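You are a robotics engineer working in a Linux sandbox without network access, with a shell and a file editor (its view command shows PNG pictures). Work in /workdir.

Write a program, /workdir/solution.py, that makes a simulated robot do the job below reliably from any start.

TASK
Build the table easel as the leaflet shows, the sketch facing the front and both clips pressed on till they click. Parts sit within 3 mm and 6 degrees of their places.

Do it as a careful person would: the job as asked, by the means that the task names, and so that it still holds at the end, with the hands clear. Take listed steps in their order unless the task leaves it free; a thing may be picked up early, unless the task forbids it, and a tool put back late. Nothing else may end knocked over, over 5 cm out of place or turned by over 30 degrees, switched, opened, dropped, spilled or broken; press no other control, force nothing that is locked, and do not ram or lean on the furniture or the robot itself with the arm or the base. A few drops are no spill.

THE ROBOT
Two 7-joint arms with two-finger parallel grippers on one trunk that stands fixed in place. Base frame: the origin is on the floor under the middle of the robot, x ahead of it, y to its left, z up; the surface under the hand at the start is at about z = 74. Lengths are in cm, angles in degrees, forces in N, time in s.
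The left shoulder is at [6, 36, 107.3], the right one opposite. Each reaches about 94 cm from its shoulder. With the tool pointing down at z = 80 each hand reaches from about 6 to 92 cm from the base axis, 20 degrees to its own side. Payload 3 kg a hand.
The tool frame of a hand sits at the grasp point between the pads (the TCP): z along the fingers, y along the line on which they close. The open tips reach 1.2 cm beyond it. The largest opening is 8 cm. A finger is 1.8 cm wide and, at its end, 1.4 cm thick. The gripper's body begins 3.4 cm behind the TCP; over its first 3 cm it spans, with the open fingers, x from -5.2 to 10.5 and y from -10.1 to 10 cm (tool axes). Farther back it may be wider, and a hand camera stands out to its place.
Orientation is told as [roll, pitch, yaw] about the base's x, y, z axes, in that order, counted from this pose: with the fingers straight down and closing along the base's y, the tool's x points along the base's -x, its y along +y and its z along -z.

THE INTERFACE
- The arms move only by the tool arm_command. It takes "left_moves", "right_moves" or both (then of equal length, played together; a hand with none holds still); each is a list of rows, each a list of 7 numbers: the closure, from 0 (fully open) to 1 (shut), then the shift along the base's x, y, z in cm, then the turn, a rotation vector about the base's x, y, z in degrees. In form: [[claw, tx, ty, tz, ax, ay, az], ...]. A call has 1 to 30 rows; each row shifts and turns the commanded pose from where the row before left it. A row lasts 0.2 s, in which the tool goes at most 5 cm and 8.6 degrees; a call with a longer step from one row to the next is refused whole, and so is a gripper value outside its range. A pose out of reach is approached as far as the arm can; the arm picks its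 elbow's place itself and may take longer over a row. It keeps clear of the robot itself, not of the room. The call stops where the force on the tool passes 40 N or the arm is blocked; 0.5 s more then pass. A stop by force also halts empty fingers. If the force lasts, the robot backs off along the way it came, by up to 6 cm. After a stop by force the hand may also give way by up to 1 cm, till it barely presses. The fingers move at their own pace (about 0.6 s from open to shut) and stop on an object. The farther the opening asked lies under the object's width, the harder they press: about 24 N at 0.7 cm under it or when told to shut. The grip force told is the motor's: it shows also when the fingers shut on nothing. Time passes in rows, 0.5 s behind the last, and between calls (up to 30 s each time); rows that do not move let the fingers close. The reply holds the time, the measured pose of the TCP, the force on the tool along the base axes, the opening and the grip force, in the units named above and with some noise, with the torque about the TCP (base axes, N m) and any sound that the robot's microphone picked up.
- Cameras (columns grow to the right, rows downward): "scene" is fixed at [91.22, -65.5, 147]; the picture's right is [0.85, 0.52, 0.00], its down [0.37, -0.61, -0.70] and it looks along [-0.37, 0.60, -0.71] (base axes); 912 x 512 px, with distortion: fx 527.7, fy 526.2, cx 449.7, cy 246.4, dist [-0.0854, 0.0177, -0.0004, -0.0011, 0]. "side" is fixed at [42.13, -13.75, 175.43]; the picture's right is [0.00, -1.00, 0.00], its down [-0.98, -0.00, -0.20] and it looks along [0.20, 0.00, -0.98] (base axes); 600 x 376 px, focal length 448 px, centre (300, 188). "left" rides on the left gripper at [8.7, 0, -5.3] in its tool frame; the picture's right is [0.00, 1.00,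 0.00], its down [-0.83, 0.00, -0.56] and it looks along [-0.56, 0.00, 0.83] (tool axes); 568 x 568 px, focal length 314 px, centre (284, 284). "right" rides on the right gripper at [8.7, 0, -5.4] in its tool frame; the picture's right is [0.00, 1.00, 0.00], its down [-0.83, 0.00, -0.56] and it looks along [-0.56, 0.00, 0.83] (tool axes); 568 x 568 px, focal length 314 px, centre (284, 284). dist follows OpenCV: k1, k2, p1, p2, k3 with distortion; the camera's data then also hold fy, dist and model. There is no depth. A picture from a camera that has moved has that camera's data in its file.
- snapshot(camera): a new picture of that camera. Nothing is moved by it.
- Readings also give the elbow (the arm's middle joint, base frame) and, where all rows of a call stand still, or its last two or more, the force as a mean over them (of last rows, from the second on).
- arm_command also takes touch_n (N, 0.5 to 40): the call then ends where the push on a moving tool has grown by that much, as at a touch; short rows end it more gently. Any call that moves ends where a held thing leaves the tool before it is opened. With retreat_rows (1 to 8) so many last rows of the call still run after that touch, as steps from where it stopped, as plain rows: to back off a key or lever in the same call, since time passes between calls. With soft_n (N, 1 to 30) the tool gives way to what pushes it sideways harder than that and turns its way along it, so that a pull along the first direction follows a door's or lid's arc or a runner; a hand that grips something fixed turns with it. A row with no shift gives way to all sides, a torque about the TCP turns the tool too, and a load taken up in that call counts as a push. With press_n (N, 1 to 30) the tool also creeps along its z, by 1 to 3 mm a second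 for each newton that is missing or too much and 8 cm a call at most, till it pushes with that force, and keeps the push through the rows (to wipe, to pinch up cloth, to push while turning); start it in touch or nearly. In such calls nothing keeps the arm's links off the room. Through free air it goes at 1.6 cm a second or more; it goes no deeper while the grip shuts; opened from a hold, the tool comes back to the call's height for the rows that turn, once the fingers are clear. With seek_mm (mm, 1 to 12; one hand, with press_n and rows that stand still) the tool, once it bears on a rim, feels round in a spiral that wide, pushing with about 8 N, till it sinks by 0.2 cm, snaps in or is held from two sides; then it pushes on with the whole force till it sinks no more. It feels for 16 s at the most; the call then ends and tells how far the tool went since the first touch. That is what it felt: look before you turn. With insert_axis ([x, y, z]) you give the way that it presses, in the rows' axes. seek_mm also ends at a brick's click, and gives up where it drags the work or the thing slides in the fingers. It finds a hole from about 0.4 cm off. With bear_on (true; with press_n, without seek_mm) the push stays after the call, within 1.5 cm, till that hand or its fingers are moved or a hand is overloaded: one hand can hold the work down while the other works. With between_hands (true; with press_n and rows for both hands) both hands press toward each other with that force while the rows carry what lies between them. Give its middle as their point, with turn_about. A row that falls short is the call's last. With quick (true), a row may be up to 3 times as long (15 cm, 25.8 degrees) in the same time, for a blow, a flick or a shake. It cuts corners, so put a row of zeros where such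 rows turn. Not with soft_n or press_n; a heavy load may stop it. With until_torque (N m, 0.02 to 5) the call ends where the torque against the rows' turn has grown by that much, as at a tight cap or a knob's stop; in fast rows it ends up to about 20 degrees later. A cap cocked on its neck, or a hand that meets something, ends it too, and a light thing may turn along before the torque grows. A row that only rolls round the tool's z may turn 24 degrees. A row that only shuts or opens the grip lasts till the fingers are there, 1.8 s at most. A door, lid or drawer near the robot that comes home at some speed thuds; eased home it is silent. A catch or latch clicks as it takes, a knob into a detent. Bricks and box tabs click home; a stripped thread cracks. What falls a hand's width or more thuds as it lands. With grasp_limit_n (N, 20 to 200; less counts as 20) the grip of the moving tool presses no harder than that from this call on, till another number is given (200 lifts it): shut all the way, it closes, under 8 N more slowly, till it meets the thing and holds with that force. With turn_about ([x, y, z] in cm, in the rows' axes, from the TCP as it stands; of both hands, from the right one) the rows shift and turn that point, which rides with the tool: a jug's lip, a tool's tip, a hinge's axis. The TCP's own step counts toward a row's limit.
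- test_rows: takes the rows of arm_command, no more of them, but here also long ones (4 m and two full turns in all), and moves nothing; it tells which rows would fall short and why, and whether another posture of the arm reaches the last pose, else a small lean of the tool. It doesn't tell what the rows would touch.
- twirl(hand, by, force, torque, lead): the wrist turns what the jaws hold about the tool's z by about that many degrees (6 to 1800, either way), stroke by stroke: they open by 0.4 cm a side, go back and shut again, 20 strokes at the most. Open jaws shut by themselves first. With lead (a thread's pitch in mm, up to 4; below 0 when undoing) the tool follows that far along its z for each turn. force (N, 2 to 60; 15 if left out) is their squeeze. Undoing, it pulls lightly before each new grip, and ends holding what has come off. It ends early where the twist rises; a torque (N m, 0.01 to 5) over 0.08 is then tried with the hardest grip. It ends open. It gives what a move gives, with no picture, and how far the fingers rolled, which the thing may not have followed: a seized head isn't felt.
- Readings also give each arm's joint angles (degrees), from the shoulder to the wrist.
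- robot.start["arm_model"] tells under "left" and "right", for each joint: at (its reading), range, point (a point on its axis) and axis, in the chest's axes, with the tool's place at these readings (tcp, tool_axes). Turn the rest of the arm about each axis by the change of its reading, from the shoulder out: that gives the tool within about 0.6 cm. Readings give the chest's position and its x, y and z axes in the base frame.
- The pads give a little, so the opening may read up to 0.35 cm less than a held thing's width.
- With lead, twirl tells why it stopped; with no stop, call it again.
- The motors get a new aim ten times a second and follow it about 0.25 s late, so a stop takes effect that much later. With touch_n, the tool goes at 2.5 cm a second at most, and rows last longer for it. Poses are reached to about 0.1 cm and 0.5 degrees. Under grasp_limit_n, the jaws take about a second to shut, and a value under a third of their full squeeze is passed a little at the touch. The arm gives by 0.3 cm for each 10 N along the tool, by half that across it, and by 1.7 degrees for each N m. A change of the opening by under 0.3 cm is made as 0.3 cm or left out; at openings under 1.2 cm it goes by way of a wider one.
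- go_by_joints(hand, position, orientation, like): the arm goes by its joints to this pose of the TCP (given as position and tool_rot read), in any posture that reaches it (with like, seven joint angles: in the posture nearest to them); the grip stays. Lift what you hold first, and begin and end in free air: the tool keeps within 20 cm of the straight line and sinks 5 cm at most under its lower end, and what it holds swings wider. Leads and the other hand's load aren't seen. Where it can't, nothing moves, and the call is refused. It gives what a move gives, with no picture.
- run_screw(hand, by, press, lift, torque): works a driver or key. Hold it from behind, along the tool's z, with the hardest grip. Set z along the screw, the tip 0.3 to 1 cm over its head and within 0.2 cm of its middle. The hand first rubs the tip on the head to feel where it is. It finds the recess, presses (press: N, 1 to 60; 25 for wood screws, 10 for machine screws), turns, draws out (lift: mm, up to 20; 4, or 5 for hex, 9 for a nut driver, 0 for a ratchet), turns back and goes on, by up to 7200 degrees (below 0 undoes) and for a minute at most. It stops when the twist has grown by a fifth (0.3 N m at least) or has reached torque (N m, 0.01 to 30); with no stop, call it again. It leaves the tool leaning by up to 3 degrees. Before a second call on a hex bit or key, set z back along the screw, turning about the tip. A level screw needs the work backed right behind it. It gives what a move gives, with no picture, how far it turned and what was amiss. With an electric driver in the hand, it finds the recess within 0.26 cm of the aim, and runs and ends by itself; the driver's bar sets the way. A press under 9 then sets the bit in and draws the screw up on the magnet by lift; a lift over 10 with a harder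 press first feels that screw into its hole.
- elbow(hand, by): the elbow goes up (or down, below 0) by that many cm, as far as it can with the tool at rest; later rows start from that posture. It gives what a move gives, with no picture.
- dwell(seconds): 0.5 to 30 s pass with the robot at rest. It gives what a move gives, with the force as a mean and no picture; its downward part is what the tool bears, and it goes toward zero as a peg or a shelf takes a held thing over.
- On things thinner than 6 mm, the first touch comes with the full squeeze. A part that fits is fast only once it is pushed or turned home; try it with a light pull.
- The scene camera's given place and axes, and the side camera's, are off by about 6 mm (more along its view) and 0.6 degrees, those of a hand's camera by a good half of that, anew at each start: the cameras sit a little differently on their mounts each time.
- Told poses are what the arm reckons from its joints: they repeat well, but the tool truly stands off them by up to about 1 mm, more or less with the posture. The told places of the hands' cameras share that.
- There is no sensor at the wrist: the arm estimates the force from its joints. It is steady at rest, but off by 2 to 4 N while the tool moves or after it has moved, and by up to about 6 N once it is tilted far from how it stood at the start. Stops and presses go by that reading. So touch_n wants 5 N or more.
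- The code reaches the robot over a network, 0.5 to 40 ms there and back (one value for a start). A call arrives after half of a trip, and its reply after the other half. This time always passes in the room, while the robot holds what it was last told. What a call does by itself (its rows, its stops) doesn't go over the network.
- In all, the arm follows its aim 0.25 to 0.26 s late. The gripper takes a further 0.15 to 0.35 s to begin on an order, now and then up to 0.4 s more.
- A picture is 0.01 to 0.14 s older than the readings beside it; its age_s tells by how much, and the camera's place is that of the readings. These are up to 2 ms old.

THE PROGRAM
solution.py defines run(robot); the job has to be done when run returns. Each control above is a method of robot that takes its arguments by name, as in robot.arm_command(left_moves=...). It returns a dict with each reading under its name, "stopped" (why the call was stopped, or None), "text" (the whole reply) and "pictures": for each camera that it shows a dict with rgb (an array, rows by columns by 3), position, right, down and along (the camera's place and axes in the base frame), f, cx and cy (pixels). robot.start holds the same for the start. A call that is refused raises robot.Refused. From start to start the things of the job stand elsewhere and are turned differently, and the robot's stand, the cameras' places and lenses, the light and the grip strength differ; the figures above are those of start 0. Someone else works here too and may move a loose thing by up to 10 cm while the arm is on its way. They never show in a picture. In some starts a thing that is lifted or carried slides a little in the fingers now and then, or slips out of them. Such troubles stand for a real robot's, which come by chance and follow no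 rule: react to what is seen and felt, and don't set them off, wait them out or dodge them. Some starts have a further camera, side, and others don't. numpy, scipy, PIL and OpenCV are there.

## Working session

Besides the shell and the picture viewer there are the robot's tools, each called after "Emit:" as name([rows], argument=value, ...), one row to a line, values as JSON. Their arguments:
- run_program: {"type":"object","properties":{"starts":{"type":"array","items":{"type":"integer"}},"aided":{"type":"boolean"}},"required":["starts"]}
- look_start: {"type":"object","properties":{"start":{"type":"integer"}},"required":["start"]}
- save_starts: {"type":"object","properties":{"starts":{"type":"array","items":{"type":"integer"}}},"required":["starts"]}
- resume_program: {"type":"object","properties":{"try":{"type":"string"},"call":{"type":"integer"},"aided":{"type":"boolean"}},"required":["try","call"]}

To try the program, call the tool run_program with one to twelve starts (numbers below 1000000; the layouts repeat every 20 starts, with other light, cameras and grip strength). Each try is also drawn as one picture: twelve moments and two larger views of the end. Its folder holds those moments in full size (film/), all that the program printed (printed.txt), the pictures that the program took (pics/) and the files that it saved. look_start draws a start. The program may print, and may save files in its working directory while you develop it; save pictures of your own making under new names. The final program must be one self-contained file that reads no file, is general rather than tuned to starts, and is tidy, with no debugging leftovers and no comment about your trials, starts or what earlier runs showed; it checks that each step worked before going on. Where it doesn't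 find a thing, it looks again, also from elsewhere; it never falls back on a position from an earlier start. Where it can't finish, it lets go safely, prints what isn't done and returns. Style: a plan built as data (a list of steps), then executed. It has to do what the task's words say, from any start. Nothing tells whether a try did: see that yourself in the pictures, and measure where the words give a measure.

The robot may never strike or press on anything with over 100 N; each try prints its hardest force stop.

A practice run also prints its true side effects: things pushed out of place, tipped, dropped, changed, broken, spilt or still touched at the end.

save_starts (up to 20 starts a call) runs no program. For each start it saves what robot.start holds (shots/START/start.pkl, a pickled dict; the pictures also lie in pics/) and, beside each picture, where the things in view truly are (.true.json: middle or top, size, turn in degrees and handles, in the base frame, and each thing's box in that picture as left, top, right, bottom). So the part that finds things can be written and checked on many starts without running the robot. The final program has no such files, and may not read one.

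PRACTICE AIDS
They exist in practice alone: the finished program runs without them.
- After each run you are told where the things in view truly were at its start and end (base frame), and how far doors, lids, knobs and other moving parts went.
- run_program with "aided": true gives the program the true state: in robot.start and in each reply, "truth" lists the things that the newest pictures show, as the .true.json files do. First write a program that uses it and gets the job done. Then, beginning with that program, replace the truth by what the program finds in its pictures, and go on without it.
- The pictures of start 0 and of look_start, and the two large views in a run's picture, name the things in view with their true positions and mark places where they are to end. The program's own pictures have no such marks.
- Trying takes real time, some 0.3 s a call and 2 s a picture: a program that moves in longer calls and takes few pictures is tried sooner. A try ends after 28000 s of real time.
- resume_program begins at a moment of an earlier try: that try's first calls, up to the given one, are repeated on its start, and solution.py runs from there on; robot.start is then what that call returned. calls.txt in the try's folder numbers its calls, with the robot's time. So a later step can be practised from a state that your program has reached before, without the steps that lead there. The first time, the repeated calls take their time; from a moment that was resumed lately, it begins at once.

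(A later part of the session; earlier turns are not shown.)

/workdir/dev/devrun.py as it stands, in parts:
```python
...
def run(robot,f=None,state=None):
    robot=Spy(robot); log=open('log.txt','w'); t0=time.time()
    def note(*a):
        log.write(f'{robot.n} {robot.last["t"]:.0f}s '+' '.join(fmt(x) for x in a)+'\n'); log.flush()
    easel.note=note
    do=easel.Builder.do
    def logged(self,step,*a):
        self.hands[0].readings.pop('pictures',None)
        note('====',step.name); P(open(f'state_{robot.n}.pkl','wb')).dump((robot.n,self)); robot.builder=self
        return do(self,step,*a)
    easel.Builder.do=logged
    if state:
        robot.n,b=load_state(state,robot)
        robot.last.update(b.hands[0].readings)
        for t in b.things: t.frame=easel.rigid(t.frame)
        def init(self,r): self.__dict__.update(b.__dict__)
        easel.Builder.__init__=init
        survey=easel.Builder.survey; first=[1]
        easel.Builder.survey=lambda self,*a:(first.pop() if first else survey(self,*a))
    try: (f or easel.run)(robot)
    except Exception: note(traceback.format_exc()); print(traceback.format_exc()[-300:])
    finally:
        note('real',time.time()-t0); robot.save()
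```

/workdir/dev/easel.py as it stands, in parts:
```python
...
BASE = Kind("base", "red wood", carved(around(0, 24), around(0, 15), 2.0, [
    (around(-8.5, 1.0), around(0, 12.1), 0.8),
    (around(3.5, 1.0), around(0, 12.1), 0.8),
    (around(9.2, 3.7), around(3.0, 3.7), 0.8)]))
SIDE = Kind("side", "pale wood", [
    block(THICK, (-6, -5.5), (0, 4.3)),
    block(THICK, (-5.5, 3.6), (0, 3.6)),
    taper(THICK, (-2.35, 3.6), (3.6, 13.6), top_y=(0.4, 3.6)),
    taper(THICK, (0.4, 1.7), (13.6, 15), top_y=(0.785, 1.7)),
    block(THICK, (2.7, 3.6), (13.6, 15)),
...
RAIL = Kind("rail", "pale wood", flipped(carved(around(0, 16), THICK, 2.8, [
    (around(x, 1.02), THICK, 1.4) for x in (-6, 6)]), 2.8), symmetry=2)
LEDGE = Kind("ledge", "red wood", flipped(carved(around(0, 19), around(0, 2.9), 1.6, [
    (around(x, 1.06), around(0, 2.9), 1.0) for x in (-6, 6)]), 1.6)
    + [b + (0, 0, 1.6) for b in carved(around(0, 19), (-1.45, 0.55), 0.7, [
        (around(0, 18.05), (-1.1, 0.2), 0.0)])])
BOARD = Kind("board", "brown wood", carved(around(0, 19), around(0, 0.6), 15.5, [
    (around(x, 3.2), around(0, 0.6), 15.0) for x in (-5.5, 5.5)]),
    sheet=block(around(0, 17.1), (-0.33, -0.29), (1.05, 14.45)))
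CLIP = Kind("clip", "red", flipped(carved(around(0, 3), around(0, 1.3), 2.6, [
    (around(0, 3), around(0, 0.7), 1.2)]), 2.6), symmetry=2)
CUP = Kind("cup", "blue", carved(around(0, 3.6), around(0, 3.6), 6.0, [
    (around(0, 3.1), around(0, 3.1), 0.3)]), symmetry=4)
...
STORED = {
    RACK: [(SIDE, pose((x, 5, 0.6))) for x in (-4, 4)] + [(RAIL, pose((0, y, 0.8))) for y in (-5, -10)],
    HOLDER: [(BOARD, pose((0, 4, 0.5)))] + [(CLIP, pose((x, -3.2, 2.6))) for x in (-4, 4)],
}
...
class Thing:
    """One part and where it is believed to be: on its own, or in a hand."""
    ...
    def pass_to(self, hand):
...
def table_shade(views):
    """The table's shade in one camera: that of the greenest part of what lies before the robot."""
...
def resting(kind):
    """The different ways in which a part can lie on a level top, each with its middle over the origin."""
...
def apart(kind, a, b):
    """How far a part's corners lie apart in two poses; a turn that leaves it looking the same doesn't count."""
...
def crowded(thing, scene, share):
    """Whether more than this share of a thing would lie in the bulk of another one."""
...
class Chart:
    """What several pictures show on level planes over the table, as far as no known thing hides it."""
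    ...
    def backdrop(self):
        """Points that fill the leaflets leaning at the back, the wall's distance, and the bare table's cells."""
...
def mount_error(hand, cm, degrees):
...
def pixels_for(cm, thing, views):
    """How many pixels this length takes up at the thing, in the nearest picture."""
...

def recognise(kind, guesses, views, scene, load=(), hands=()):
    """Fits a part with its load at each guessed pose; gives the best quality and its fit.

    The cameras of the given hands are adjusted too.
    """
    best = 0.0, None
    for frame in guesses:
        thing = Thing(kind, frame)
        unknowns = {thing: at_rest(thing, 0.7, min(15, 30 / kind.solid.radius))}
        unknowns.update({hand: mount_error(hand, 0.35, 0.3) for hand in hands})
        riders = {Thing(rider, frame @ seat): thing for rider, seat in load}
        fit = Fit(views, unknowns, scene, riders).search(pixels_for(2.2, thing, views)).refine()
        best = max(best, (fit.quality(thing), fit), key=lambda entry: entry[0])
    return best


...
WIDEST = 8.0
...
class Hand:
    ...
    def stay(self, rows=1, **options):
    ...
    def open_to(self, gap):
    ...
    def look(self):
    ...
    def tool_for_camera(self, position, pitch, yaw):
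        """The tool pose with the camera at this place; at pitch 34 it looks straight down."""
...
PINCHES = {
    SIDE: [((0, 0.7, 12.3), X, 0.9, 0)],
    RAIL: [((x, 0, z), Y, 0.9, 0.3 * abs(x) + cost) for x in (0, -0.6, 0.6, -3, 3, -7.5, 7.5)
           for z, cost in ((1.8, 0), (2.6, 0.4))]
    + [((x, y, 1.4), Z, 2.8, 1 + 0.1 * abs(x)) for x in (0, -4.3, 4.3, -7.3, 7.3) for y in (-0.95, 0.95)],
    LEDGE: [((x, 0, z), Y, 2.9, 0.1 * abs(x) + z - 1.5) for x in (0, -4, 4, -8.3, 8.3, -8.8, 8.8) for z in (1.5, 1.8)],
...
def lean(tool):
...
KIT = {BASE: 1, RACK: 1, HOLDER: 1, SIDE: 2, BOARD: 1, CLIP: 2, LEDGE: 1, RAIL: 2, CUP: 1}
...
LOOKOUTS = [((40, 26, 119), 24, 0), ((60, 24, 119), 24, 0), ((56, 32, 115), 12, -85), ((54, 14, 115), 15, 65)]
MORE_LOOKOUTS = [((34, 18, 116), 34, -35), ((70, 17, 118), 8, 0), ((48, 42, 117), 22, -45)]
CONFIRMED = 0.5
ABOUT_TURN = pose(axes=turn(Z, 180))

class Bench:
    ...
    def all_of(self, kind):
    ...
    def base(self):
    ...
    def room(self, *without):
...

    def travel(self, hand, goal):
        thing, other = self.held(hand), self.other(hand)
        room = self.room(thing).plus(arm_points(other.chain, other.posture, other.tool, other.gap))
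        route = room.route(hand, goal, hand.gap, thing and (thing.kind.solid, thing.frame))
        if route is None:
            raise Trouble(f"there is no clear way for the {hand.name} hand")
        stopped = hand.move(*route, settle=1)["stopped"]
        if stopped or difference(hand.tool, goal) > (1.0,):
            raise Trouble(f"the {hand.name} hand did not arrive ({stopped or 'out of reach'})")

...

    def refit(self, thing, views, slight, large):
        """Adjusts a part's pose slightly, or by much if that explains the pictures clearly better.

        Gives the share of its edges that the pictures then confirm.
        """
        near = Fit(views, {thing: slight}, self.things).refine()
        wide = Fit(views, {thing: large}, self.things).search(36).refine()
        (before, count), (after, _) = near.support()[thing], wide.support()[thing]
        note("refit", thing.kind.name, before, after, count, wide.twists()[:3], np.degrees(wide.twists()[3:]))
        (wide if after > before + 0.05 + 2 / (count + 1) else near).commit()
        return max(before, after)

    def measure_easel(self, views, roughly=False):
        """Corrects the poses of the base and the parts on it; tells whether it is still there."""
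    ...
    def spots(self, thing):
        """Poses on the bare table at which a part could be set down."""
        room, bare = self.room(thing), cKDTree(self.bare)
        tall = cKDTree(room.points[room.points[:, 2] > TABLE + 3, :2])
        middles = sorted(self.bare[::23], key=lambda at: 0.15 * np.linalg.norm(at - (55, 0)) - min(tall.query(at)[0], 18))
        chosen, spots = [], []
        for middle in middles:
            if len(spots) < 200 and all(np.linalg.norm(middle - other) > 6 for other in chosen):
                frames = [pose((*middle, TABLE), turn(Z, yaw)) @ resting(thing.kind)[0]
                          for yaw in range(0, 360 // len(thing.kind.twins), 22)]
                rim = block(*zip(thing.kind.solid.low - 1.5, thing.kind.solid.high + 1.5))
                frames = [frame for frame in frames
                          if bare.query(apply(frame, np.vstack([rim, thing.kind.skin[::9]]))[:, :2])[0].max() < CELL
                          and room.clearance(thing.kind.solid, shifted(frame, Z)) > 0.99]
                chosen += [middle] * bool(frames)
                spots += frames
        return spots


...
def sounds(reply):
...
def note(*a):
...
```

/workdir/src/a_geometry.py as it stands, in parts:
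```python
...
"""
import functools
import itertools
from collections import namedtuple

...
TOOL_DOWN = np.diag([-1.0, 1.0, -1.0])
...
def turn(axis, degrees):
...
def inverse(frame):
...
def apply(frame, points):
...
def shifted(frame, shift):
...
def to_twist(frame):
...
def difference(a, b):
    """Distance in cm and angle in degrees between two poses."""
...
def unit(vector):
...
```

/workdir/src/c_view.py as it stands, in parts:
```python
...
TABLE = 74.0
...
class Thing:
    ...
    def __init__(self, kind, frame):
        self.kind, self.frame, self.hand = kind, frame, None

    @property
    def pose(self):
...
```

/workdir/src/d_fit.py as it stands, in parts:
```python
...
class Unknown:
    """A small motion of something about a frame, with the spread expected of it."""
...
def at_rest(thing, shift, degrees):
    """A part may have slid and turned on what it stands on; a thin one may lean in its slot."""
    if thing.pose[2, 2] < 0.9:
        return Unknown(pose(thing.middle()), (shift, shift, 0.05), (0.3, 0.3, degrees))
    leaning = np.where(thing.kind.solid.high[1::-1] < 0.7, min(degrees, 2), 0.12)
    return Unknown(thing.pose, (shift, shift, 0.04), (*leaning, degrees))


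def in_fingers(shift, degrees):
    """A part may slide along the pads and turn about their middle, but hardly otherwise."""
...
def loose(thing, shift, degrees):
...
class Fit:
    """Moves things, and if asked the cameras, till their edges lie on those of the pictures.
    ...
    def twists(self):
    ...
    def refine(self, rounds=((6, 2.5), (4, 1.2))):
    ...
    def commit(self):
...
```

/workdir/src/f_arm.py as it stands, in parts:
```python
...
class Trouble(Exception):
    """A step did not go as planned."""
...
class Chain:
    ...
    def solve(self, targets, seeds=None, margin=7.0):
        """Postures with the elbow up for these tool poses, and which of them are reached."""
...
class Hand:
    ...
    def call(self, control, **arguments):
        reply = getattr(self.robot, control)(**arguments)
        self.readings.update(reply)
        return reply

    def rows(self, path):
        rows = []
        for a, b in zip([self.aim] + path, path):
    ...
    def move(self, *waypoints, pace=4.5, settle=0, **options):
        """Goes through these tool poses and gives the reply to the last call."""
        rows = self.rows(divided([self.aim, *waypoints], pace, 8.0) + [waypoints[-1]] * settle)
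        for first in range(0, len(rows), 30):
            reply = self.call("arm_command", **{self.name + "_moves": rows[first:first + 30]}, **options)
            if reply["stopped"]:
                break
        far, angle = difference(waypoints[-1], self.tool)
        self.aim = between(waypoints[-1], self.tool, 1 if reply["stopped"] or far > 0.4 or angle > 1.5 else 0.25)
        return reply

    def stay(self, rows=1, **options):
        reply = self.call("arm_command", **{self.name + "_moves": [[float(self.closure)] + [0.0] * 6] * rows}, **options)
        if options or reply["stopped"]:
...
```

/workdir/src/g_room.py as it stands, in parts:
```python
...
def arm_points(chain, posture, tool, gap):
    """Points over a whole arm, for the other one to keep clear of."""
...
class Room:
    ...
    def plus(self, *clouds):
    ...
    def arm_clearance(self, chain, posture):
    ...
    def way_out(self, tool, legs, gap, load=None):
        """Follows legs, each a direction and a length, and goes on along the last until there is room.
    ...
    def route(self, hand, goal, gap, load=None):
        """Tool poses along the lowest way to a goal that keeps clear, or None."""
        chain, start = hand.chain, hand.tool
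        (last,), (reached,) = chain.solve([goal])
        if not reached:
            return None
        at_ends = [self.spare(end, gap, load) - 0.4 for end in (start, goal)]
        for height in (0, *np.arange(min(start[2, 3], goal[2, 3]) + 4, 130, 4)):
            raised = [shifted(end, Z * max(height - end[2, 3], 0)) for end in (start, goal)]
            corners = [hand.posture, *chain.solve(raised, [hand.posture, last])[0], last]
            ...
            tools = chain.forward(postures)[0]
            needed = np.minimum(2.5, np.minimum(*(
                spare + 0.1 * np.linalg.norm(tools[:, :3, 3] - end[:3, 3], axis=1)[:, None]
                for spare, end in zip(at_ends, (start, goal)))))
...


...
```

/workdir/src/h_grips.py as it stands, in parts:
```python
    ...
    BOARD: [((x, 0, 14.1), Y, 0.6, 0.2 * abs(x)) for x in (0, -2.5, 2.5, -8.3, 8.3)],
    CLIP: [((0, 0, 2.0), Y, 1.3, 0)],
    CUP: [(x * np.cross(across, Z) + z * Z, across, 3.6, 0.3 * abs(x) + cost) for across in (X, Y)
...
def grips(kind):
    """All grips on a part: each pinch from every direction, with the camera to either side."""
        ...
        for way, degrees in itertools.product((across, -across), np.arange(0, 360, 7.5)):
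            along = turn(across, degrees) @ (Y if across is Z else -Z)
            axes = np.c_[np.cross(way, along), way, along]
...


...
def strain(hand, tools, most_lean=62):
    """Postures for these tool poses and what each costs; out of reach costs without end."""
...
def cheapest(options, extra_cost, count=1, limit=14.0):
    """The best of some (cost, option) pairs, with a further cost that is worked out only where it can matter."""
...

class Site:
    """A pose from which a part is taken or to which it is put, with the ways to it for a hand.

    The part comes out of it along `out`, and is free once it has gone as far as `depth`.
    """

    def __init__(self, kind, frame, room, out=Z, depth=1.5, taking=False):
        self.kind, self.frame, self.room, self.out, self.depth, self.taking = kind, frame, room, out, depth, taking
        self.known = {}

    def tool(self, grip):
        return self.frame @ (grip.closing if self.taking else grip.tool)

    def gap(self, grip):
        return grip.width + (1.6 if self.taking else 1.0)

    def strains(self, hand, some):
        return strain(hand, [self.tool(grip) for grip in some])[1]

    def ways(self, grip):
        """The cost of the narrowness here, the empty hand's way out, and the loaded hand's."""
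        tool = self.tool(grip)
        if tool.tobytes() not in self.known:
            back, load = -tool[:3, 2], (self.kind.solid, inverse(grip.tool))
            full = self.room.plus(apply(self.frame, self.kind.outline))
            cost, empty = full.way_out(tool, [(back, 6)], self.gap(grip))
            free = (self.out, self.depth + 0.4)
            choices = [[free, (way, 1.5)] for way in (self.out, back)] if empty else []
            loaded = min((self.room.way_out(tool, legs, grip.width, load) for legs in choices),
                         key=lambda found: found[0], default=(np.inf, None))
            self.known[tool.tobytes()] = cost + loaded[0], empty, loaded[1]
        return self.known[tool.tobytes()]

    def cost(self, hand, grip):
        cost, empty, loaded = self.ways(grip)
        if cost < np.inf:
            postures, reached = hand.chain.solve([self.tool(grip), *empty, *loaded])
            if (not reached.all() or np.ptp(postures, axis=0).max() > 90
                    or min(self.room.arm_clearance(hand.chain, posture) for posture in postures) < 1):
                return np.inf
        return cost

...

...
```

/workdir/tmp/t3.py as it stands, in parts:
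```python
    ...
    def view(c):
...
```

```bash
cd /workdir && cp -r src tmp/src_v1 && python - <<'E'
def sub(p,a,b):
    s=open(p).read(); assert a in s,(p,a); open(p,'w').write(s.replace(a,b))
# ---- arm
sub('src/f_arm.py','''        """Goes through these tool poses and gives the reply to the last call."""''','''        """Goes through these tool poses; tells whether a touch, if one was to be felt for, ended the move."""''')
sub('src/f_arm.py','''far > 0.4 or angle > 1.5 else 0.25)
        return reply
''','''far > 0.4 or angle > 1.5 else 0.25)
        if reply["stopped"] and ("touch_n" not in options or "left the tool" in reply["stopped"]):
            raise Trouble(reply["stopped"])
        return bool(reply["stopped"])
''')
sub('src/f_arm.py','''        self.readings.update(reply)
        return reply
''','''        self.readings.update(reply)
        if sounds(reply):
            note("heard", sounds(reply), [k for k in reply if not k.startswith(("left", "right", "chest"))])
        return reply
''')
sub('src/c_view.py','''        self.kind, self.frame, self.hand = kind, frame, None
''','''        self.kind, self.frame, self.hand, self.grip = kind, frame, None, None
''')
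# ---- room
sub('src/g_room.py','''        for height in (0, *np.arange(min(start[2, 3], goal[2, 3]) + 4, 130, 4)):''','''        heights = (0, *np.arange(min(start[2, 3], goal[2, 3]) + 4, 130, 4))
        for margin, height in itertools.product((2.5, 1.0), heights):''')
sub('src/g_room.py','needed = np.minimum(2.5,','needed = np.minimum(margin,')
# ---- grips
s=open('src/h_grips.py').read()
s=s[:s.index('class Site:')]
s=s.replace('''    CLIP: [((0, 0, 2.0), Y, 1.3, 0)],''','''    CLIP: [((x, 0, 2.0), Y, 1.3, 3 * abs(x)) for x in (0, -0.4, 0.4)]
    + [((0, y, 2.0), X, 3.0, 2) for y in (-1.0, 1.0)],''')
s=s.replace('''            along = turn(across, degrees) @ (Y if across is Z else -Z)''','''            along = turn(across, degrees) @ (Y if across is Z else -Z)''')
s+='''class Site:
    """A pose from which a part is taken or to which it is put, with the ways to it for a hand.

    The part comes out of it along `out`, and is free once it has gone as far as `depth`.
    """

    def __init__(self, kind, frame, room, out=Z, depth=1.5, taking=False):
        self.kind, self.frame, self.room, self.out, self.depth, self.taking = kind, frame, room, out, depth, taking
        self.known = {}

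    def tool(self, grip):
        return self.frame @ (grip.closing if self.taking else grip.tool)

    def gap(self, grip):
        return grip.width + (1.6 if self.taking else 1.0)

    def strains(self, hand, some):
        return strain(hand, np.reshape([self.tool(grip) for grip in some], (-1, 4, 4)))[1]

    def within_reach(self, hand):
        """The grips that this hand can have here, as far as its joints go, and their costs."""
        some = grips(self.kind)
        costs = self.strains(hand, some) + [grip.cost for grip in some]
        return [grip for grip, cost in zip(some, costs) if cost < np.inf], costs[costs < np.inf]

    def ways(self, grip):
        """The cost of the narrowness here, the empty hand's way out, and the loaded hand's."""
        tool = self.tool(grip)
        if tool.tobytes() not in self.known:
            back, load = -tool[:3, 2], (self.kind.solid, inverse(grip.tool))
            full = self.room.plus(apply(self.frame, self.kind.outline))
            cost, empty = full.way_out(tool, [(back, 6)], self.gap(grip))
            free = (self.out, self.depth + 0.4)
            choices = [[free, (way, 1.5)] for way in (self.out, back)] if empty else []
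            loaded = min((self.room.way_out(tool, legs, grip.width, load) for legs in choices),
                         key=lambda found: found[0], default=(np.inf, None))
            self.known[tool.tobytes()] = cost + loaded[0], empty, loaded[1]
        return self.known[tool.tobytes()]

    def cost(self, hand, grip):
        cost, empty, loaded = self.ways(grip)
        key = hand.name, self.tool(grip).tobytes()
        if cost < np.inf and key not in self.known:
            postures, reached = hand.chain.solve([self.tool(grip), *empty, *loaded])
            self.known[key] = (reached.all() and np.ptp(postures, axis=0).max() < 90
                               and min(self.room.arm_clearance(hand.chain, posture) for posture in postures) > 1)
        return cost if self.known.get(key) else np.inf


class InHand:
    """Takes the place of the site that a part comes from, when a hand holds it already."""

    def __init__(self, thing, room):
        self.kind, self.room, self.hand = thing.kind, room, thing.hand
        self.grips = [thing.grip._replace(tool=inverse(thing.frame))]
        far, angle = difference(thing.grip.tool, self.grips[0].tool)
        self.grips += [thing.grip] * int(far < 0.4 and angle < 2)

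    def within_reach(self, hand):
        some = self.grips if hand is self.hand else []
        return some, 3.0 * np.arange(len(some))

    def cost(self, hand, grip):
        return 0.0


# ---------------------------------------------------------------------------- planning a move

# A hand with this grip brings the part to a site. There the other hand may take it over, with the onward grip.
Move = namedtuple("Move", "hand grip site onward", defaults=[None])

# Balls that cover a gripper, as middle and radius, and places at which the two hands can meet.
GRIPPER_BALLS = np.array([(0, y, -7, 4.0) for y in (-7.5, -4, 0, 4, 7.5)] + [(0, y, -1.5, 1.8) for y in (-2, 2)]
                         + [(0, 0, z, 6.5) for z in (-15, -22)] + [(9.2, 0, -6.4, 3.0), (-3.5, 0, -6.4, 2.8)])
MEETING_PLACES = list(itertools.product((44, 52, 60), (-12, 0, 12), (92, 99, 106)))


def shortlist(hands, site, count):
    """The cheapest hands and grips for one site alone."""
    options = [(cost, (hand, grip)) for hand in hands for grip, cost in zip(*site.within_reach(hand))]
    return cheapest(options, lambda option: site.cost(*option), count)


def direct(hands, source, targets):
    """The cheapest move that brings a part straight to one of the targets."""
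    options = []
    for hand in hands:
        some, costs = source.within_reach(hand)
        options += [(cost, Move(hand, grip, target)) for target in targets
                    for grip, cost in zip(some, costs + target.strains(hand, some))]

    def narrowness(move):
        if move.site.ways(move.grip)[0] == np.inf:
            return np.inf
        return source.cost(move.hand, move.grip) + move.site.cost(move.hand, move.grip)
    return cheapest(options, narrowness)


def by_way_of(hands, source, targets, spots):
    """The cheapest move to a spot on the table from which another grip leads to one of the targets."""
    firsts = shortlist(hands, source, 25)
    seconds = [entry for target in targets for entry in shortlist(hands, target, 5)]
    if not (firsts and seconds and spots):
        return []
    ups = [Site(spot.kind, spot.frame, spot.room, depth=spot.depth, taking=True) for spot in spots]
    putting, taking = (np.array([cost + strain(hand, [site.tool(grip) for site in sites])[1]
                                 for cost, (hand, grip) in holds]) for holds, sites in ((firsts, spots), (seconds, ups)))
    least = putting.min(0) + taking.min(0)
    moves = {}

    def narrowness(i):
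        down = cheapest(zip(putting[:, i], (hold for _, hold in firsts)), lambda hold: spots[i].cost(*hold))
        up = down and cheapest(zip(taking[:, i], (hold for _, hold in seconds)), lambda hold: ups[i].cost(*hold))
        moves[i] = down and Move(*down[0][1], spots[i])
        return down[0][0] + up[0][0] - least[i] if up else np.inf
    return [(cost, moves[i]) for cost, i in cheapest(zip(least, range(len(spots))), narrowness, limit=24)]


def from_hand_to_hand(hands, source, targets):
    """The cheapest move to the other hand, which takes the part with a grip that leads to one of the targets."""
    options = []
    for (giver, taker), target in itertools.product((hands, hands[::-1]), targets):
        (givings, here), (takings, there) = source.within_reach(giver), target.within_reach(taker)
        if givings and takings:
            theirs = np.array([apply(grip.tool, GRIPPER_BALLS[:, :3]) for grip in takings])
            radii = GRIPPER_BALLS[:, 3]
            for giving, cost in zip(givings, here):
                gaps = cdist(theirs.reshape(-1, 3), apply(giving.tool, GRIPPER_BALLS[:, :3])) - radii
                gaps = (gaps.min(1).reshape(len(takings), -1) - radii).min(1)
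                costs = cost + there + np.maximum(6 - gaps, 0) ** 2 / 4
                options += [(costs[i], (giver, giving, taker, takings[i], target))
                            for i in np.flatnonzero((gaps > HANDS_APART) & (costs < 16))]

    def narrowness(option):
        giver, giving, taker, taking, target = option
        return np.inf if source.cost(giver, giving) == np.inf else source.cost(giver, giving) + target.cost(taker, taking)
    found = []
    for cost, (giver, giving, taker, taking, _) in cheapest(options, narrowness, count=10, limit=20):
        found += [(cost + more, Move(giver, giving, site, taking))
                  for more, site in meeting(source, giver, giving, taker, taking)]
    return sorted(found, key=lambda entry: entry[0])[:1]


def meeting(source, giver, giving, taker, taking):
    """The best site in the air for a handover: both tools lean alike, each to the side of its own arm."""
    up = -unit(giving.tool[:3, 2] + taking.tool[:3, 2])
    across = apply(giving.tool, -20 * Z) - apply(taking.tool, -20 * Z)
    across = unit(across - up * (across @ up)) * giver.outward
    middle = (giving.tool[:3, 3] + taking.tool[:3, 3]) / 2
    frames = [pose(place, turn(Z, yaw) @ [np.cross(across, up), across, up]) @ pose(-middle)
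              for place in MEETING_PLACES for yaw in range(-60, 61, 15)]
    (ours, here), (theirs, there) = (strain(hand, [frame @ grip.tool for frame in frames], most_lean=75)
                                     for hand, grip in ((giver, giving), (taker, taking)))

    def beside(i, hand, grip, posture, **role):
        other = arm_points(hand.chain, posture, frames[i] @ grip.tool, grip.width + 1.0)
        return Site(source.kind, frames[i], source.room.plus(other), depth=0, **role)

    def narrowness(i):
        return (beside(i, giver, giving, ours[i], taking=True).empty_cost(taker, taking)
                + beside(i, taker, taking, theirs[i]).empty_cost(giver, giving)
                + Site(source.kind, frames[i], source.room, depth=0).cost(giver, giving))
    costs = here + there + [(frame[2, 3] - TABLE) / 20 for frame in frames]
    return [(cost, Site(source.kind, frames[i], source.room, depth=0))
            for cost, i in cheapest(zip(costs, range(len(frames))), narrowness, limit=20)]
'''
open('src/h_grips.py','w').write(s)
E
```

```text
(no output)
```

```bash
cd /workdir && python - <<'E'
def sub(p,a,b):
    s=open(p).read(); assert a in s,(p,a); open(p,'w').write(s.replace(a,b))
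p='src/h_grips.py'; s=open(p).read()
a=s.index('    def ways(self, grip):'); b=s.index('class InHand:')
s=s[:a]+'''    def remembered(self, topic, grip, work_out):
        key = topic, self.tool(grip).tobytes()
        if key not in self.known:
            self.known[key] = work_out(self.tool(grip))
        return self.known[key]

    def empty_way(self, grip):
        """The cost and the poses of the open hand's way out, which is also its way in."""
        return self.remembered("empty", grip, lambda tool: self.room.plus(
            apply(self.frame, self.kind.outline)).way_out(tool, [(-tool[:3, 2], 6)], self.gap(grip)))

    def loaded_way(self, grip):
        """The same for the hand with the part in it."""
        load, free = (self.kind.solid, inverse(grip.tool)), (self.out, self.depth + 0.4)
        return self.remembered("loaded", grip, lambda tool: min(
            (self.room.way_out(tool, [free, (way, 1.5)], grip.width, load) for way in (self.out, -tool[:3, 2])),
            key=lambda found: found[0]))

    def cost(self, hand, grip, loaded=True):
        """What the narrowness here costs with this grip; without end if the hand or its arm has no room."""
        cost, path = self.empty_way(grip)
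        if path and loaded:
            more, lifting = self.loaded_way(grip)
            cost, path = cost + more, lifting and path + lifting

        def arm_follows(tool):
            postures, reached = hand.chain.solve([tool, *path])
            return (reached.all() and np.ptp(postures, axis=0).max() < 90
                    and min(self.room.arm_clearance(hand.chain, posture) for posture in postures) > 1)
        return cost if path and self.remembered(hand.name, grip, arm_follows) else np.inf


'''+s[b:]
s=s.replace("        if move.site.ways(move.grip)[0] == np.inf:","        if move.site.empty_way(move.grip)[0] == np.inf:")
a=s.index('    def beside(i, hand'); b=s.index('    costs = here + there + [(frame')
s=s[:a]+'''    def narrowness(i):
        cost = Site(source.kind, frames[i], source.room, depth=0).cost(giver, giving)
        for hand, grip, other, theirs, posture in ((taker, taking, giver, giving, givers[i]),
                                                   (giver, giving, taker, taking, takers[i])):
            room = source.room.plus(arm_points(other.chain, posture, frames[i] @ theirs.tool, theirs.width + 1.0))
            cost += Site(source.kind, frames[i], room, taking=hand is taker).cost(hand, grip, loaded=False)
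        return cost
'''+s[b:]
s=s.replace('''    (ours, here), (theirs, there) = (strain(hand, [frame @ grip.tool for frame in frames], most_lean=75)
                                     for hand''','''    (givers, here), (takers, there) = (strain(hand, [frame @ grip.tool for frame in frames], most_lean=75)
                                       for hand''')
s=s.replace("MEETING_PLACES = ","HANDS_APART = 2.0\nMEETING_PLACES = ")
open(p,'w').write(s)

sub('src/d_fit.py','''    if thing.pose[2, 2] < 0.9:
        return Unknown(pose(thing.middle()), (shift, shift, 0.05), (0.3, 0.3, degrees))
''','''    if np.abs(thing.pose[2, :3]).max() < 0.985:
        return loose(thing, shift, degrees)
    if thing.pose[2, 2] < 0:
        return Unknown(pose(thing.middle()), (shift, shift, 0.05), (0.3, 0.3, degrees))
'''.replace("thing.pose[2, 2] < 0:","thing.pose[2, 2] < 0.5:"))

sub('src/e_find.py','''def recognise(kind, guesses, views, scene, load=(), hands=()):
    """Fits a part with its load at each guessed pose; gives the best quality and its fit.

    The cameras of the given hands are adjusted too.
    """''','''def recognise(kind, guesses, views, scene, load=(), hands=(), askew=False):
    """Fits a part with its load at each guessed pose; gives the best quality and its fit.

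    The cameras of the given hands are adjusted too. A part that may be askew is free to tip and rise.
    """''')
sub('src/e_find.py','''        thing = Thing(kind, frame)
        unknowns = {thing: at_rest(thing, 0.7, min(15, 30 / kind.solid.radius))}
''','''        thing = Thing(kind, frame)
        if askew:
            for cm, degrees in ((1.0, 10), (0.6, 6)):
                Fit(views, {thing: loose(thing, cm, degrees)}, scene).search(30).refine().commit()
        unknowns = {thing: (loose if askew else at_rest)(thing, 0.7, min(15, 30 / kind.solid.radius))}
''')

p='src/i_bench.py'; s=open(p).read()
a=s.index('    def travel(self'); b=s.index('    def refit(self')
s=s[:a]+'''    def with_arm(self, room, hand):
        return room.plus(arm_points(hand.chain, hand.posture, hand.tool, hand.gap))

    def travel(self, hand, goal):
        thing = self.held(hand)
        room = self.with_arm(self.room(thing), self.other(hand))
        gap = hand.gap if thing else max(hand.gap, WIDEST * (1 - hand.closure))
        route = room.route(hand, goal, gap, thing and (thing.kind.solid, thing.frame))
        if route is None:
            raise Trouble(f"there is no clear way for the {hand.name} hand")
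        hand.move(*route, settle=1)
        if difference(hand.tool, goal)[0] > 1:
            raise Trouble(f"the {hand.name} hand fell short")

    def park(self, hand):
        goal = pose((38, 43 * hand.outward, 112), TOOL_DOWN)
        if difference(hand.tool, goal)[0] > 3:
            self.travel(hand, goal)

    # ---- looking

    def survey(self):
        """Looks the table over from above, adjusts the cameras and finds everything."""
        for hand in self.hands:
            hand.move(shifted(hand.tool, Z * (113 - hand.tool[2, 3])))
        views = self.look_round(LOOKOUTS)
        for hand in self.hands:
            hand.table_shade = table_shade([view for view in views if view.hand is hand])
        hints = self.take_stock(views, self.hands)
        self.backdrop, self.wall, self.bare = Chart(views, self.things).backdrop()
        self.search(views, hints, self.hands)
        unknowns = {thing: at_rest(thing, 0.15, 1) for thing in self.things}
        unknowns.update({hand: mount_error(hand, 0.2, 0.2) for hand in self.hands})
        unknowns.update({view: Unknown(np.eye(4), 0.04, 0.05) for view in views})
        Fit(views, unknowns, self.things).refine(((6, 2.5), (4, 1.5), (4, 1.2))).commit()
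        self.sort_out()

    def review(self, place=None):
        """Looks the table over again, closely at one place, and brings what is known of it up to date."""
        views = self.look_at(place) if place is not None else []
        for hand in self.hands:
            self.park(hand)
        views += self.look_round(LOOKOUTS)
        if self.all_of(BASE) and not self.measure_easel(views, roughly=True):
            self.forget(self.base, *self.seated.values())
        standing = [thing for thing in self.things if thing.hand is None]
        support = Fit(views, {thing: at_rest(thing, 0.05, 0.5) for thing in standing}, self.things).refine().support()
        note("review", *((t.kind.name, support[t]) for t in support))
        self.forget(*(thing for thing, (share, count) in support.items() if share < 0.6 and count > 20))
        self.search(views, self.take_stock(views))
        self.sort_out()
        if not any(map(self.held, self.hands)):
            self.bare = Chart(views, self.things).backdrop()[2]

    def forget(self, *things):
        self.things = [thing for thing in self.things if thing not in things]
        self.seated = {name: thing for name, thing in self.seated.items() if thing not in things}

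    def sort_out(self):
        """Works out which parts are in their seats."""
        self.seated = {}
        for step in PLAN if self.all_of(BASE) else ():
            for thing in self.all_of(step.kind):
                if (thing.hand is None and apart(step.kind, thing.pose, self.base.pose @ step.seat) < 1.2
                        and apart(step.kind, thing.pose, self.seat(step)) < SEATED):
                    self.seated[step.name] = thing

    def look_round(self, lookouts):
        views, free = [], [hand for hand in self.hands if not self.held(hand)]
        for (x, y, z), pitch, yaw in lookouts:
            for hand in free:
                hand.move(hand.tool_for_camera((x, y * hand.outward, z), pitch, yaw * hand.outward))
            views += [hand.look() for hand in free]
        return views

    def look_at(self, place):
        """Close pictures of one place, from as many sides as a free hand can get to."""
        views = []
        for hand in sorted(self.hands, key=lambda hand: -hand.outward * place[1]):
            if not self.held(hand) and len(views) < 2:
                self.park(self.other(hand))
                for pitch, yaw in ((30, 0), (5, -70), (0, 0), (5, 70)):
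                    along = (turn(Z, yaw) @ turn(Y, pitch) @ TOOL_DOWN @ hand.mount[:3, :3])[:, 2]
                    camera = (*place[:2], TABLE + 2) - 36 * along
                    with contextlib.suppress(Trouble):
                        self.travel(hand, hand.tool_for_camera(camera, pitch, yaw))
                        views.append(hand.look())
                self.park(hand)
        return views

    def missing(self):
        return [kind for kind, count in KIT.items() for _ in range(count - len(self.all_of(kind)))]

    def search(self, views, hints, hands=()):
        """Takes more pictures while something is missing: from elsewhere, and of what looked most like it."""
        for close in (True, False, True):
            if self.missing() and (hints or not close):
                for hand in self.hands:
                    self.park(hand)
                views += sum(map(self.look_at, hints[:2]), []) if close else self.look_round(MORE_LOOKOUTS)
                hints = self.take_stock(views, hands)

    def take_stock(self, views, hands=()):
        """Looks in these pictures for all that is missing; gives the places where something is in doubt."""
        hints = []
        for kind in self.missing():
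            load = [(rider, seat) for rider, seat in STORED.get(kind, ()) if rider is not RAIL and not self.seated]
            adjusted, best = hands if kind is BASE else (), (0.0, None)
            for guesses, askew in self.guesses(kind, views):
                best = max(best, recognise(kind, guesses, views, self.things, load, adjusted, askew),
                           key=lambda found: found[0])
                note("seeking", kind.name, len(guesses), askew, best[0])
                if best[0] > CERTAIN or (best[0] > CONFIRMED and kind not in PINCHES):
                    break
            if best[0] > CONFIRMED:
                self.things.append(best[1].commit().things[0])
                note("found", kind.name, best[0], self.things[-1].middle(), self.things[-1].pose[2, :3])
            elif best[1]:
                hints.append(best[1].things[0].middle())
        return hints

    def guesses(self, kind, views):
        """Lists of poses to try, the likeliest first: the part's usual places, the table, and on top of things."""
        seats = [stand.pose @ seat for stand in self.things for stored, seat in STORED.get(stand.kind, ())
                 if stored is kind]
        seats += [seat @ ABOUT_TURN for seat in seats if len(kind.twins) == 1]
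        seats += [self.base.pose @ step.seat for step in PLAN if step.kind is kind and self.all_of(BASE)]
        yield [seat for seat in seats if not crowded(Thing(kind, seat), self.all_of(kind), 0.3)], False
        chart, ways = Chart(views, self.things), resting(kind)
        yield chart.guesses(kind, ways[:1], [TABLE], 8) + chart.guesses(kind, ways[1:] * (kind in PINCHES), [TABLE], 6), False
        if kind in PINCHES:
            yield chart.guesses(kind, ways, [TABLE + 1.1, TABLE + 2.0], 8), True

    def relocate(self, thing, view):
        """Corrects a part's pose from a close picture; tells whether it is still there."""
        unknowns = {thing: at_rest(thing, 0.5, 3)}
        fit = Fit([view], unknowns, self.things).search(pixels_for(1.5, thing, [view])).refine()
        quality = fit.quality(thing)
        note("relocate", thing.kind.name, quality, fit.support()[thing], fit.twists()[:3], np.degrees(fit.twists()[3:]))
        if quality > CONFIRMED:
            fit.commit()
        return quality > CONFIRMED

'''+s[b:]
s=s.replace("CONFIRMED = 0.5\n","CONFIRMED, CERTAIN = 0.5, 0.62\nSEATED = 0.5\n")
s=s.replace('''        """Poses on the bare table at which a part could be set down."""''','''        """Sites on the bare table at which a part could be set down upright."""''')
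s=s.replace("        return spots\n","        return [Site(thing.kind, spot, room, depth=0.5) for spot in spots]\n")
open(p,'w').write(s)
sub('src/a_geometry.py','import functools\n','import contextlib\nimport functools\n')
E
cat > src/j_work.py <<'E'


# ---------------------------------------------------------------------------- handling the parts

# Offsets tried in turn when a part bears on a rim, along the pads and across them. Each row starts from above.
NUDGES = [
    [(0, 0), (0, -0.06), (0, 0.06)],
    [(0.08, 0), (-0.08, 0), (0.08, -0.07), (-0.08, -0.07)],
    [(0, -0.03), (0.08, 0.07), (-0.08, 0.07), (0, -0.12)],
    [(0.16, 0), (-0.16, 0), (0, 0.12)],
    [(0, 0), (0.24, 0), (-0.24, 0)],
]


class Builder(Bench):
    """Carries out the steps of the plan."""

    def __init__(self, robot):
        super().__init__(robot)
        self.in_work = None

    def advance(self, step):
        """Makes the next move of a step: brings its part to the seat, to the other hand or to the table."""
        self.in_work = None
        thing, source, move = self.choose(step)
        self.in_work = thing
        note("way", step.name, move.hand.name, move.grip.tool[:3, 3], move.grip.width, lean(move.site.tool(move.grip)),
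             move.site.frame[:3, 3], move.onward and move.onward.tool[:3, 3])
        self.park(self.other(move.hand))
        if thing.hand is None:
            self.take(move.hand, thing, move.grip, source)
        if move.onward:
            self.hand_over(thing, move.site, move.onward)
        elif move.site.depth == step.depth:
            self.put_in(thing, move.site, step)
        else:
            self.set_down(thing, move.site)

    def choose(self, step):
        """The part to use for a step, where it comes from, and its next move."""
        held = [thing for thing in self.things if thing.hand]
        parts = held or [thing for thing in self.all_of(step.kind) if thing not in self.seated.values()]
        if not parts:
            raise Trouble(f"the {step.kind.name} is not to be seen")
        cases, out = [], self.base.pose[:3, :3] @ step.out
        for thing in parts:
            room = self.room(thing)
            source = InHand(thing, room) if held else Site(thing.kind, thing.pose, room, taking=True)
            seats = [Site(step.kind, self.seat(step) @ twin, room, out, step.depth) for twin in step.kind.twins]
            cases.append((thing, source, seats if thing.kind is step.kind else self.spots(thing)))
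        for planner in (lambda thing, source, seats: direct(self.hands, source, seats),
                        lambda thing, source, seats: by_way_of(self.hands, source, seats, self.spots(thing)),
                        lambda thing, source, seats: from_hand_to_hand(self.hands, source, seats)):
            found = [(cost, thing, source, move) for thing, source, seats in cases
                     for cost, move in planner(thing, source, seats)]
            if found:
                return min(found, key=lambda entry: entry[0])[1:]
        raise Trouble(f"no grip leads from where the {step.kind.name} is to its seat")

    def recover(self):
        """Gets the hands free after a trouble and finds out how things stand."""
        place = None if self.in_work is None else self.in_work.middle()
        for hand in self.hands:
            hand.stay(2)
            if self.held(hand) and not self.holds(hand):
                self.held(hand).pass_to(None)
                hand.move(shifted(hand.tool, 4 * Z), pace=1, touch_n=15)
        if self.in_work and self.in_work.hand is None:
            self.forget(self.in_work)
        self.review(None if self.in_work and self.in_work.hand else place)

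    # ---- taking and letting go

    def holds(self, hand):
        return abs(hand.gap - self.held(hand).grip.width) < min(0.45, 0.7 * self.held(hand).grip.width)

    def check_hold(self, hand):
        if not self.holds(hand):
            raise Trouble("the part has slipped out")

    def grasp(self, hand, thing, grip, site):
        """Comes up to a part, measuring it on the way, and closes the fingers on it."""
        approach = inverse(site.tool(grip)) @ site.empty_way(grip)[1][-1]
        hand.closure = 1 - site.gap(grip) / WIDEST
        self.travel(hand, site.tool(grip) @ approach)
        if not self.relocate(thing, hand.look()) or apart(thing.kind, thing.pose, site.frame) > 0.6:
            raise Trouble("the part is not where it was")
        goal = thing.pose @ grip.closing
        hand.move(goal @ approach, goal @ pose((0, 0, -3.5)), pace=3)
        if not hand.move(goal, pace=0.5, touch_n=8, settle=1) and self.relocate(thing, hand.look()):
            hand.move(thing.pose @ grip.closing, settle=1)
            hand.open_to(0)
            note("gripped", hand.gap, hand.readings[hand.name + "_grip_force"], hand.force)
            if abs(hand.gap - grip.width) < 0.3:
                thing.frame, thing.hand, thing.grip = inverse(grip.tool), hand, grip
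                return
            hand.open_to(site.gap(grip))
        hand.move(goal @ approach, pace=1.5)
        raise Trouble("the fingers did not get round the part")

    def take(self, hand, thing, grip, site):
        self.grasp(hand, thing, grip, site)
        shift = hand.tool[:3, 3] - site.tool(grip)[:3, 3]
        lifts = [pose(tool[:3, 3] + shift, hand.tool[:3, :3]) for tool in site.loaded_way(grip)[1]]
        hand.move(lifts[0], pace=0.6)
        hand.move(*lifts[1:], pace=3)

    def measure_hold(self, thing, views):
        self.check_hold(thing.hand)
        return self.refit(thing, views, in_fingers(0.02, 0.2), in_fingers(0.5, 5))

    def let_go(self, hand, grip, site):
        back = inverse(site.tool(grip)) @ site.empty_way(grip)[1][-1]
        start = hand.aim
        hand.open_to(site.gap(grip))
        hand.move(start @ pose((0, 0, -2.5)), pace=0.8)
        hand.move(start @ back, pace=3, settle=1)

    def set_down(self, thing, site):
        hand, grip = thing.hand, thing.grip
        self.travel(hand, site.loaded_way(grip)[1][-1])
        self.measure_hold(thing, [hand.look()])
        goal = site.frame @ inverse(thing.frame)
        hand.move(shifted(goal, 1.2 * Z), pace=2)
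        hand.move(shifted(goal, -0.2 * Z), pace=0.15, touch_n=6, settle=1)
        thing.hand, thing.frame = None, site.frame
        self.let_go(hand, grip, site)
        if not self.relocate(thing, hand.look()):
            raise Trouble("the part did not stay where it was set down")

    def hand_over(self, thing, site, onward):
        giver, taker, grip = thing.hand, self.other(thing.hand), thing.grip
        self.travel(giver, site.tool(grip))
        self.measure_hold(thing, [giver.look()])
        thing.pass_to(None)
        try:
            meeting = Site(thing.kind, thing.pose, self.with_arm(site.room, giver), taking=True)
            if meeting.cost(taker, onward, loaded=False) == np.inf:
                raise Trouble("the hands have no room to meet")
            self.grasp(taker, thing, onward, meeting)
        except Trouble:
            thing.pass_to(giver)
            raise
        self.let_go(giver, grip, Site(thing.kind, site.frame, site.room))
        self.park(giver)

    # ---- putting in

    def put_in(self, thing, site, step):
        hand = thing.hand
        twin = min(step.kind.twins, key=lambda twin: difference(self.seat(step) @ twin, site.frame)[1])
        for nudges in NUDGES:
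            grip, site = self.line_up(thing, site, step, twin)
            if self.feed(thing, grip, step, twin, nudges):
                break
            hand.move(*site.loaded_way(grip)[1], pace=0.6, touch_n=20)
        else:
            raise Trouble("the part does not go in")
        if step.kind is SIDE:
            self.push_aside(hand)
        thing.pass_to(None)
        self.let_go(hand, grip, site)
        self.check_seat(thing, step, twin, hand.look())

    def miss(self, thing, step):
        twin = min(step.kind.twins, key=lambda twin: difference(self.seat(step) @ twin, thing.pose)[1])
        return to_twist(inverse(self.seat(step)) @ thing.pose @ inverse(twin)) * (1, 1, 1, 57.3, 57.3, 57.3)

    def line_up(self, thing, site, step, twin):
        """Brings a part over its seat and measures both; gives the grip as it is now and the site."""
        hand = thing.hand
        grip, site = self.room_at_seat(thing, step, twin, site.out)
        hover = site.loaded_way(grip)[1][-1]
        self.travel(hand, shifted(hover, 4 * Z + 2 * hover[:3, 1]))
        views = [hand.look()]
        hand.move(hover, pace=2.5, settle=1)
        views.append(hand.look())
        self.measure_hold(thing, views)
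        if not self.measure_easel(views, roughly=True):
            raise Trouble("the easel is not where it was")
        grip, site = self.room_at_seat(thing, step, twin, site.out)
        hand.move(*reversed(site.loaded_way(grip)[1]), pace=1.5, settle=1)
        return grip, site

    def room_at_seat(self, thing, step, twin, out):
        site = Site(step.kind, self.seat(step) @ twin, self.room(thing), out, step.depth)
        for grip in InHand(thing, site.room).grips:
            if site.cost(thing.hand, grip) < np.inf:
                return grip, site
        raise Trouble("there is no room for the hand at the seat")

    def feed(self, thing, grip, step, twin, nudges):
        """Lowers a part into its seat, lifting and shifting it a little whenever it bears on a rim."""
        hand, out = thing.hand, self.base.pose[:3, :3] @ step.out

        def tool_at(height):
            axes = (seat @ grip.tool)[:3, :3]
            aside = nudge @ self.base.pose[:3, :2].T
            return pose(seat[:3, 3] + height * out + aside - axes @ thing.frame[:3, 3], axes)

        def height():
            return (thing.pose[:3, 3] - seat[:3, 3]) @ out

        for nudge in np.array(nudges):
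            self.check_hold(hand)
            self.measure_easel([hand.look()])
            seat = self.seat(step) @ step.entry @ twin
            hand.move(tool_at(height()), pace=0.5, touch_n=15)
            note("miss", self.miss(thing, step), hand.force)
            touched = hand.move(tool_at(-0.25), pace=0.12, touch_n=7, settle=1)
            note("down", touched, self.miss(thing, step), hand.force)
            if step.kind is CLIP and height() < 1.2:
                touched = hand.move(tool_at(-0.9), pace=0.1, touch_n=30, settle=1)
                note("pressed", touched, self.miss(thing, step), hand.force)
            self.refit(thing, [hand.look()], in_fingers(0.005, 0.1), in_fingers(0.01, 4))
            note("now", self.miss(thing, step))
            if height() < 0.25 and apart(step.kind, thing.pose, seat) < 0.55:
                return True
            if difference(thing.frame, inverse(grip.tool))[1] > 2:
                break
            hand.move(shifted(hand.aim, 0.25 * out), pace=0.5, touch_n=15, settle=1)
        return False

    def push_aside(self, hand):
        """Sets a side against the right wall of its slot, so that the two stand just as far apart as the notches."""
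        start, right = hand.aim, self.base.pose[:3, 0]
        hand.move(shifted(start, 0.25 * Z), shifted(start, 0.25 * Z + 0.2 * right), pace=0.15, settle=1)
        note("aside", hand.force)
        hand.move(shifted(start, 0.12 * right), pace=0.15, touch_n=7, settle=1)

    def check_seat(self, thing, step, twin, view):
        """Makes sure that a part has stayed in its seat after the fingers have left it."""
        thing.frame = self.seat(step) @ twin
        self.measure_easel([view])
        support = self.refit(thing, [view], at_rest(thing, 0.08, 0.5), loose(thing, 0.3, 2))
        note("released", self.miss(thing, step))
        if support < 0.6 or apart(step.kind, thing.pose, self.seat(step)) > SEATED:
            raise Trouble("the part is not in its seat")
        thing.frame = self.seat(step) @ twin
        Fit([view], {thing: at_rest(thing, 0.08, 0.5)}, self.things).refine().commit()
        self.seated[step.name] = thing
E
cat > src/k_plan.py <<'E'


# ---------------------------------------------------------------------------- the plan

# A part's seat in the base's frame, the way in which it comes out of it, how deep it sits in it,
# and how it is held off its seat while it goes in.
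Step = namedtuple("Step", "name kind seat out depth entry", defaults=[np.eye(4)])

LEAN = turn(X, -18.6)
BOARD_SEAT = pose((-2.5, -2.66, 5.4), LEAN) @ pose((0, -0.3, 0))
PLAN = [
    Step("left side", SIDE, pose((-8.5, 0, 0.8)), Z, 1.2),
    Step("right side", SIDE, pose((3.5, 0, 0.8)), Z, 1.2),
    Step("low rail", RAIL, pose((-2.5, 4.8, 2.6)), Z, 2.8),
    Step("top rail", RAIL, pose((-2.5, 2.2, 13.0)), Z, 2.8),
    Step("ledge", LEDGE, pose((-2.5, -3.95, 3.8)), Z, 1.3),
    Step("board", BOARD, BOARD_SEAT, Z, 0.9, pose((0, -0.04, 0), turn(X, 0.7))),
    Step("left clip", CLIP, BOARD_SEAT @ pose((-5.5, 0, 13.6)), LEAN @ Z, 1.9),
    Step("right clip", CLIP, BOARD_SEAT @ pose((5.5, 0, 13.6)), LEAN @ Z, 1.9),
    Step("cup", CUP, pose((9.2, 3.0, 0.8)), Z, 1.2),
]
MOST_MOVES = 7


def sounds(reply):
    return [l for l in reply["text"].split("\n") if not l.startswith(("left", "right", "chest", "t:", "stopped in row"))]


def note(*a):
    pass


def run(robot):
    builder, moves = Builder(robot), Counter()
    builder.survey()
    while step := next((step for step in PLAN if step.name not in builder.seated), None):
        moves[step.name] += 1
        if moves[step.name] > MOST_MOVES:
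            break
        try:
            builder.advance(step)
        except Trouble as trouble:
            note("TROUBLE", trouble)
            builder.recover()
    for hand in builder.hands:
        builder.park(hand)
E
sed -i 's/from collections import namedtuple/from collections import Counter, namedtuple/' src/a_geometry.py
sed -i 's/easel.Builder.do/easel.Builder.advance/g' dev/devrun.py
dev/stub.sh; cat tmp/t2.py; python -m pyflakes dev/easel.py 2>&1 | head
```

```text
import sys; sys.path.insert(0,'/workdir/dev')
from ba import *
class H0:
    def __init__(s,st,n):
        s.name=n; s.chain=Chain(st['arm_model'][n],pose(st['chest position'],np.transpose(st['chest axes']))); s.outward=np.sign(s.chain.points[0,1])
def layout(s):
    st=pickle.load(open(f'/workdir/shots/{s}/start.pkl','rb')); tr=all_truth(s); T=truth_things(tr)
    L=([t for t in tr if t['name']=='easel leaflet']+[dict(yaw=-90,centre=(95,0))])[0]; R=turn(Z,L['yaw'])
    P=np.array([(x,-10.4+z/1.65+d,z) for x in np.arange(-23,23.1,1.6) for z in np.arange(0,29,1.6) for d in (0,2.5,5,7.5)])@R.T+(L['centre'][0],L['centre'][1],74)
    B=pickle.load(open('/workdir/tmp/back.pkl','rb'))
    if s in B: return st,T,*B[s][:2]
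    return st,T,P,L['centre'][0]+14
if __name__=='__main__':
  for s in map(int,sys.argv[1:]):
    t0=time.time(); st,T,P,wall=layout(s); H=[H0(st,n) for n in('left','right')]; base=[t for t in T if t.kind is BASE][0]; done=[]; out=[]
    room=lambda ex: Room(P,wall).plus(*(apply(t.pose,t.kind.outline) for t in T if t is not ex))
    for step in PLAN:
        seat=base.pose@step.seat; best=[]
        C=[t for t in T if t.kind is step.kind and t not in done]
        for t in C:
            seats=[Site(step.kind,seat@w,room(t),base.pose[:3,:3]@step.out,step.depth) for w in step.kind.twins]
            src=Site(step.kind,t.pose,room(t),taking=True)
            best+=[(c,o,t) for c,o in direct(H,[src],seats)]
        if not best:
            t=C[-1]; out.append(f'[{step.name} take {[round(c,1) for c,_ in src.shortlist(H,1)]} put {[round(c,1) for c,_ in seats[0].shortlist(H,1)]}]'.replace('np.float64',''))
        else:
            c,(h,g,src,_),t=min(best,key=lambda e:e[0]); out.append(f"{h.name[0]}{c:.1f}:{g.tool[0,3]:g}/{lean(src.tool(g)):.0f}"+('w' if g.width<.3 else '')+('s' if not np.allclose(g.tool,g.closing) else ''))
        t.frame=seat; done.append(t)
    print(s,round(time.time()-t0),*out,flush=True)
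python3.13: No module named pyflakes
```

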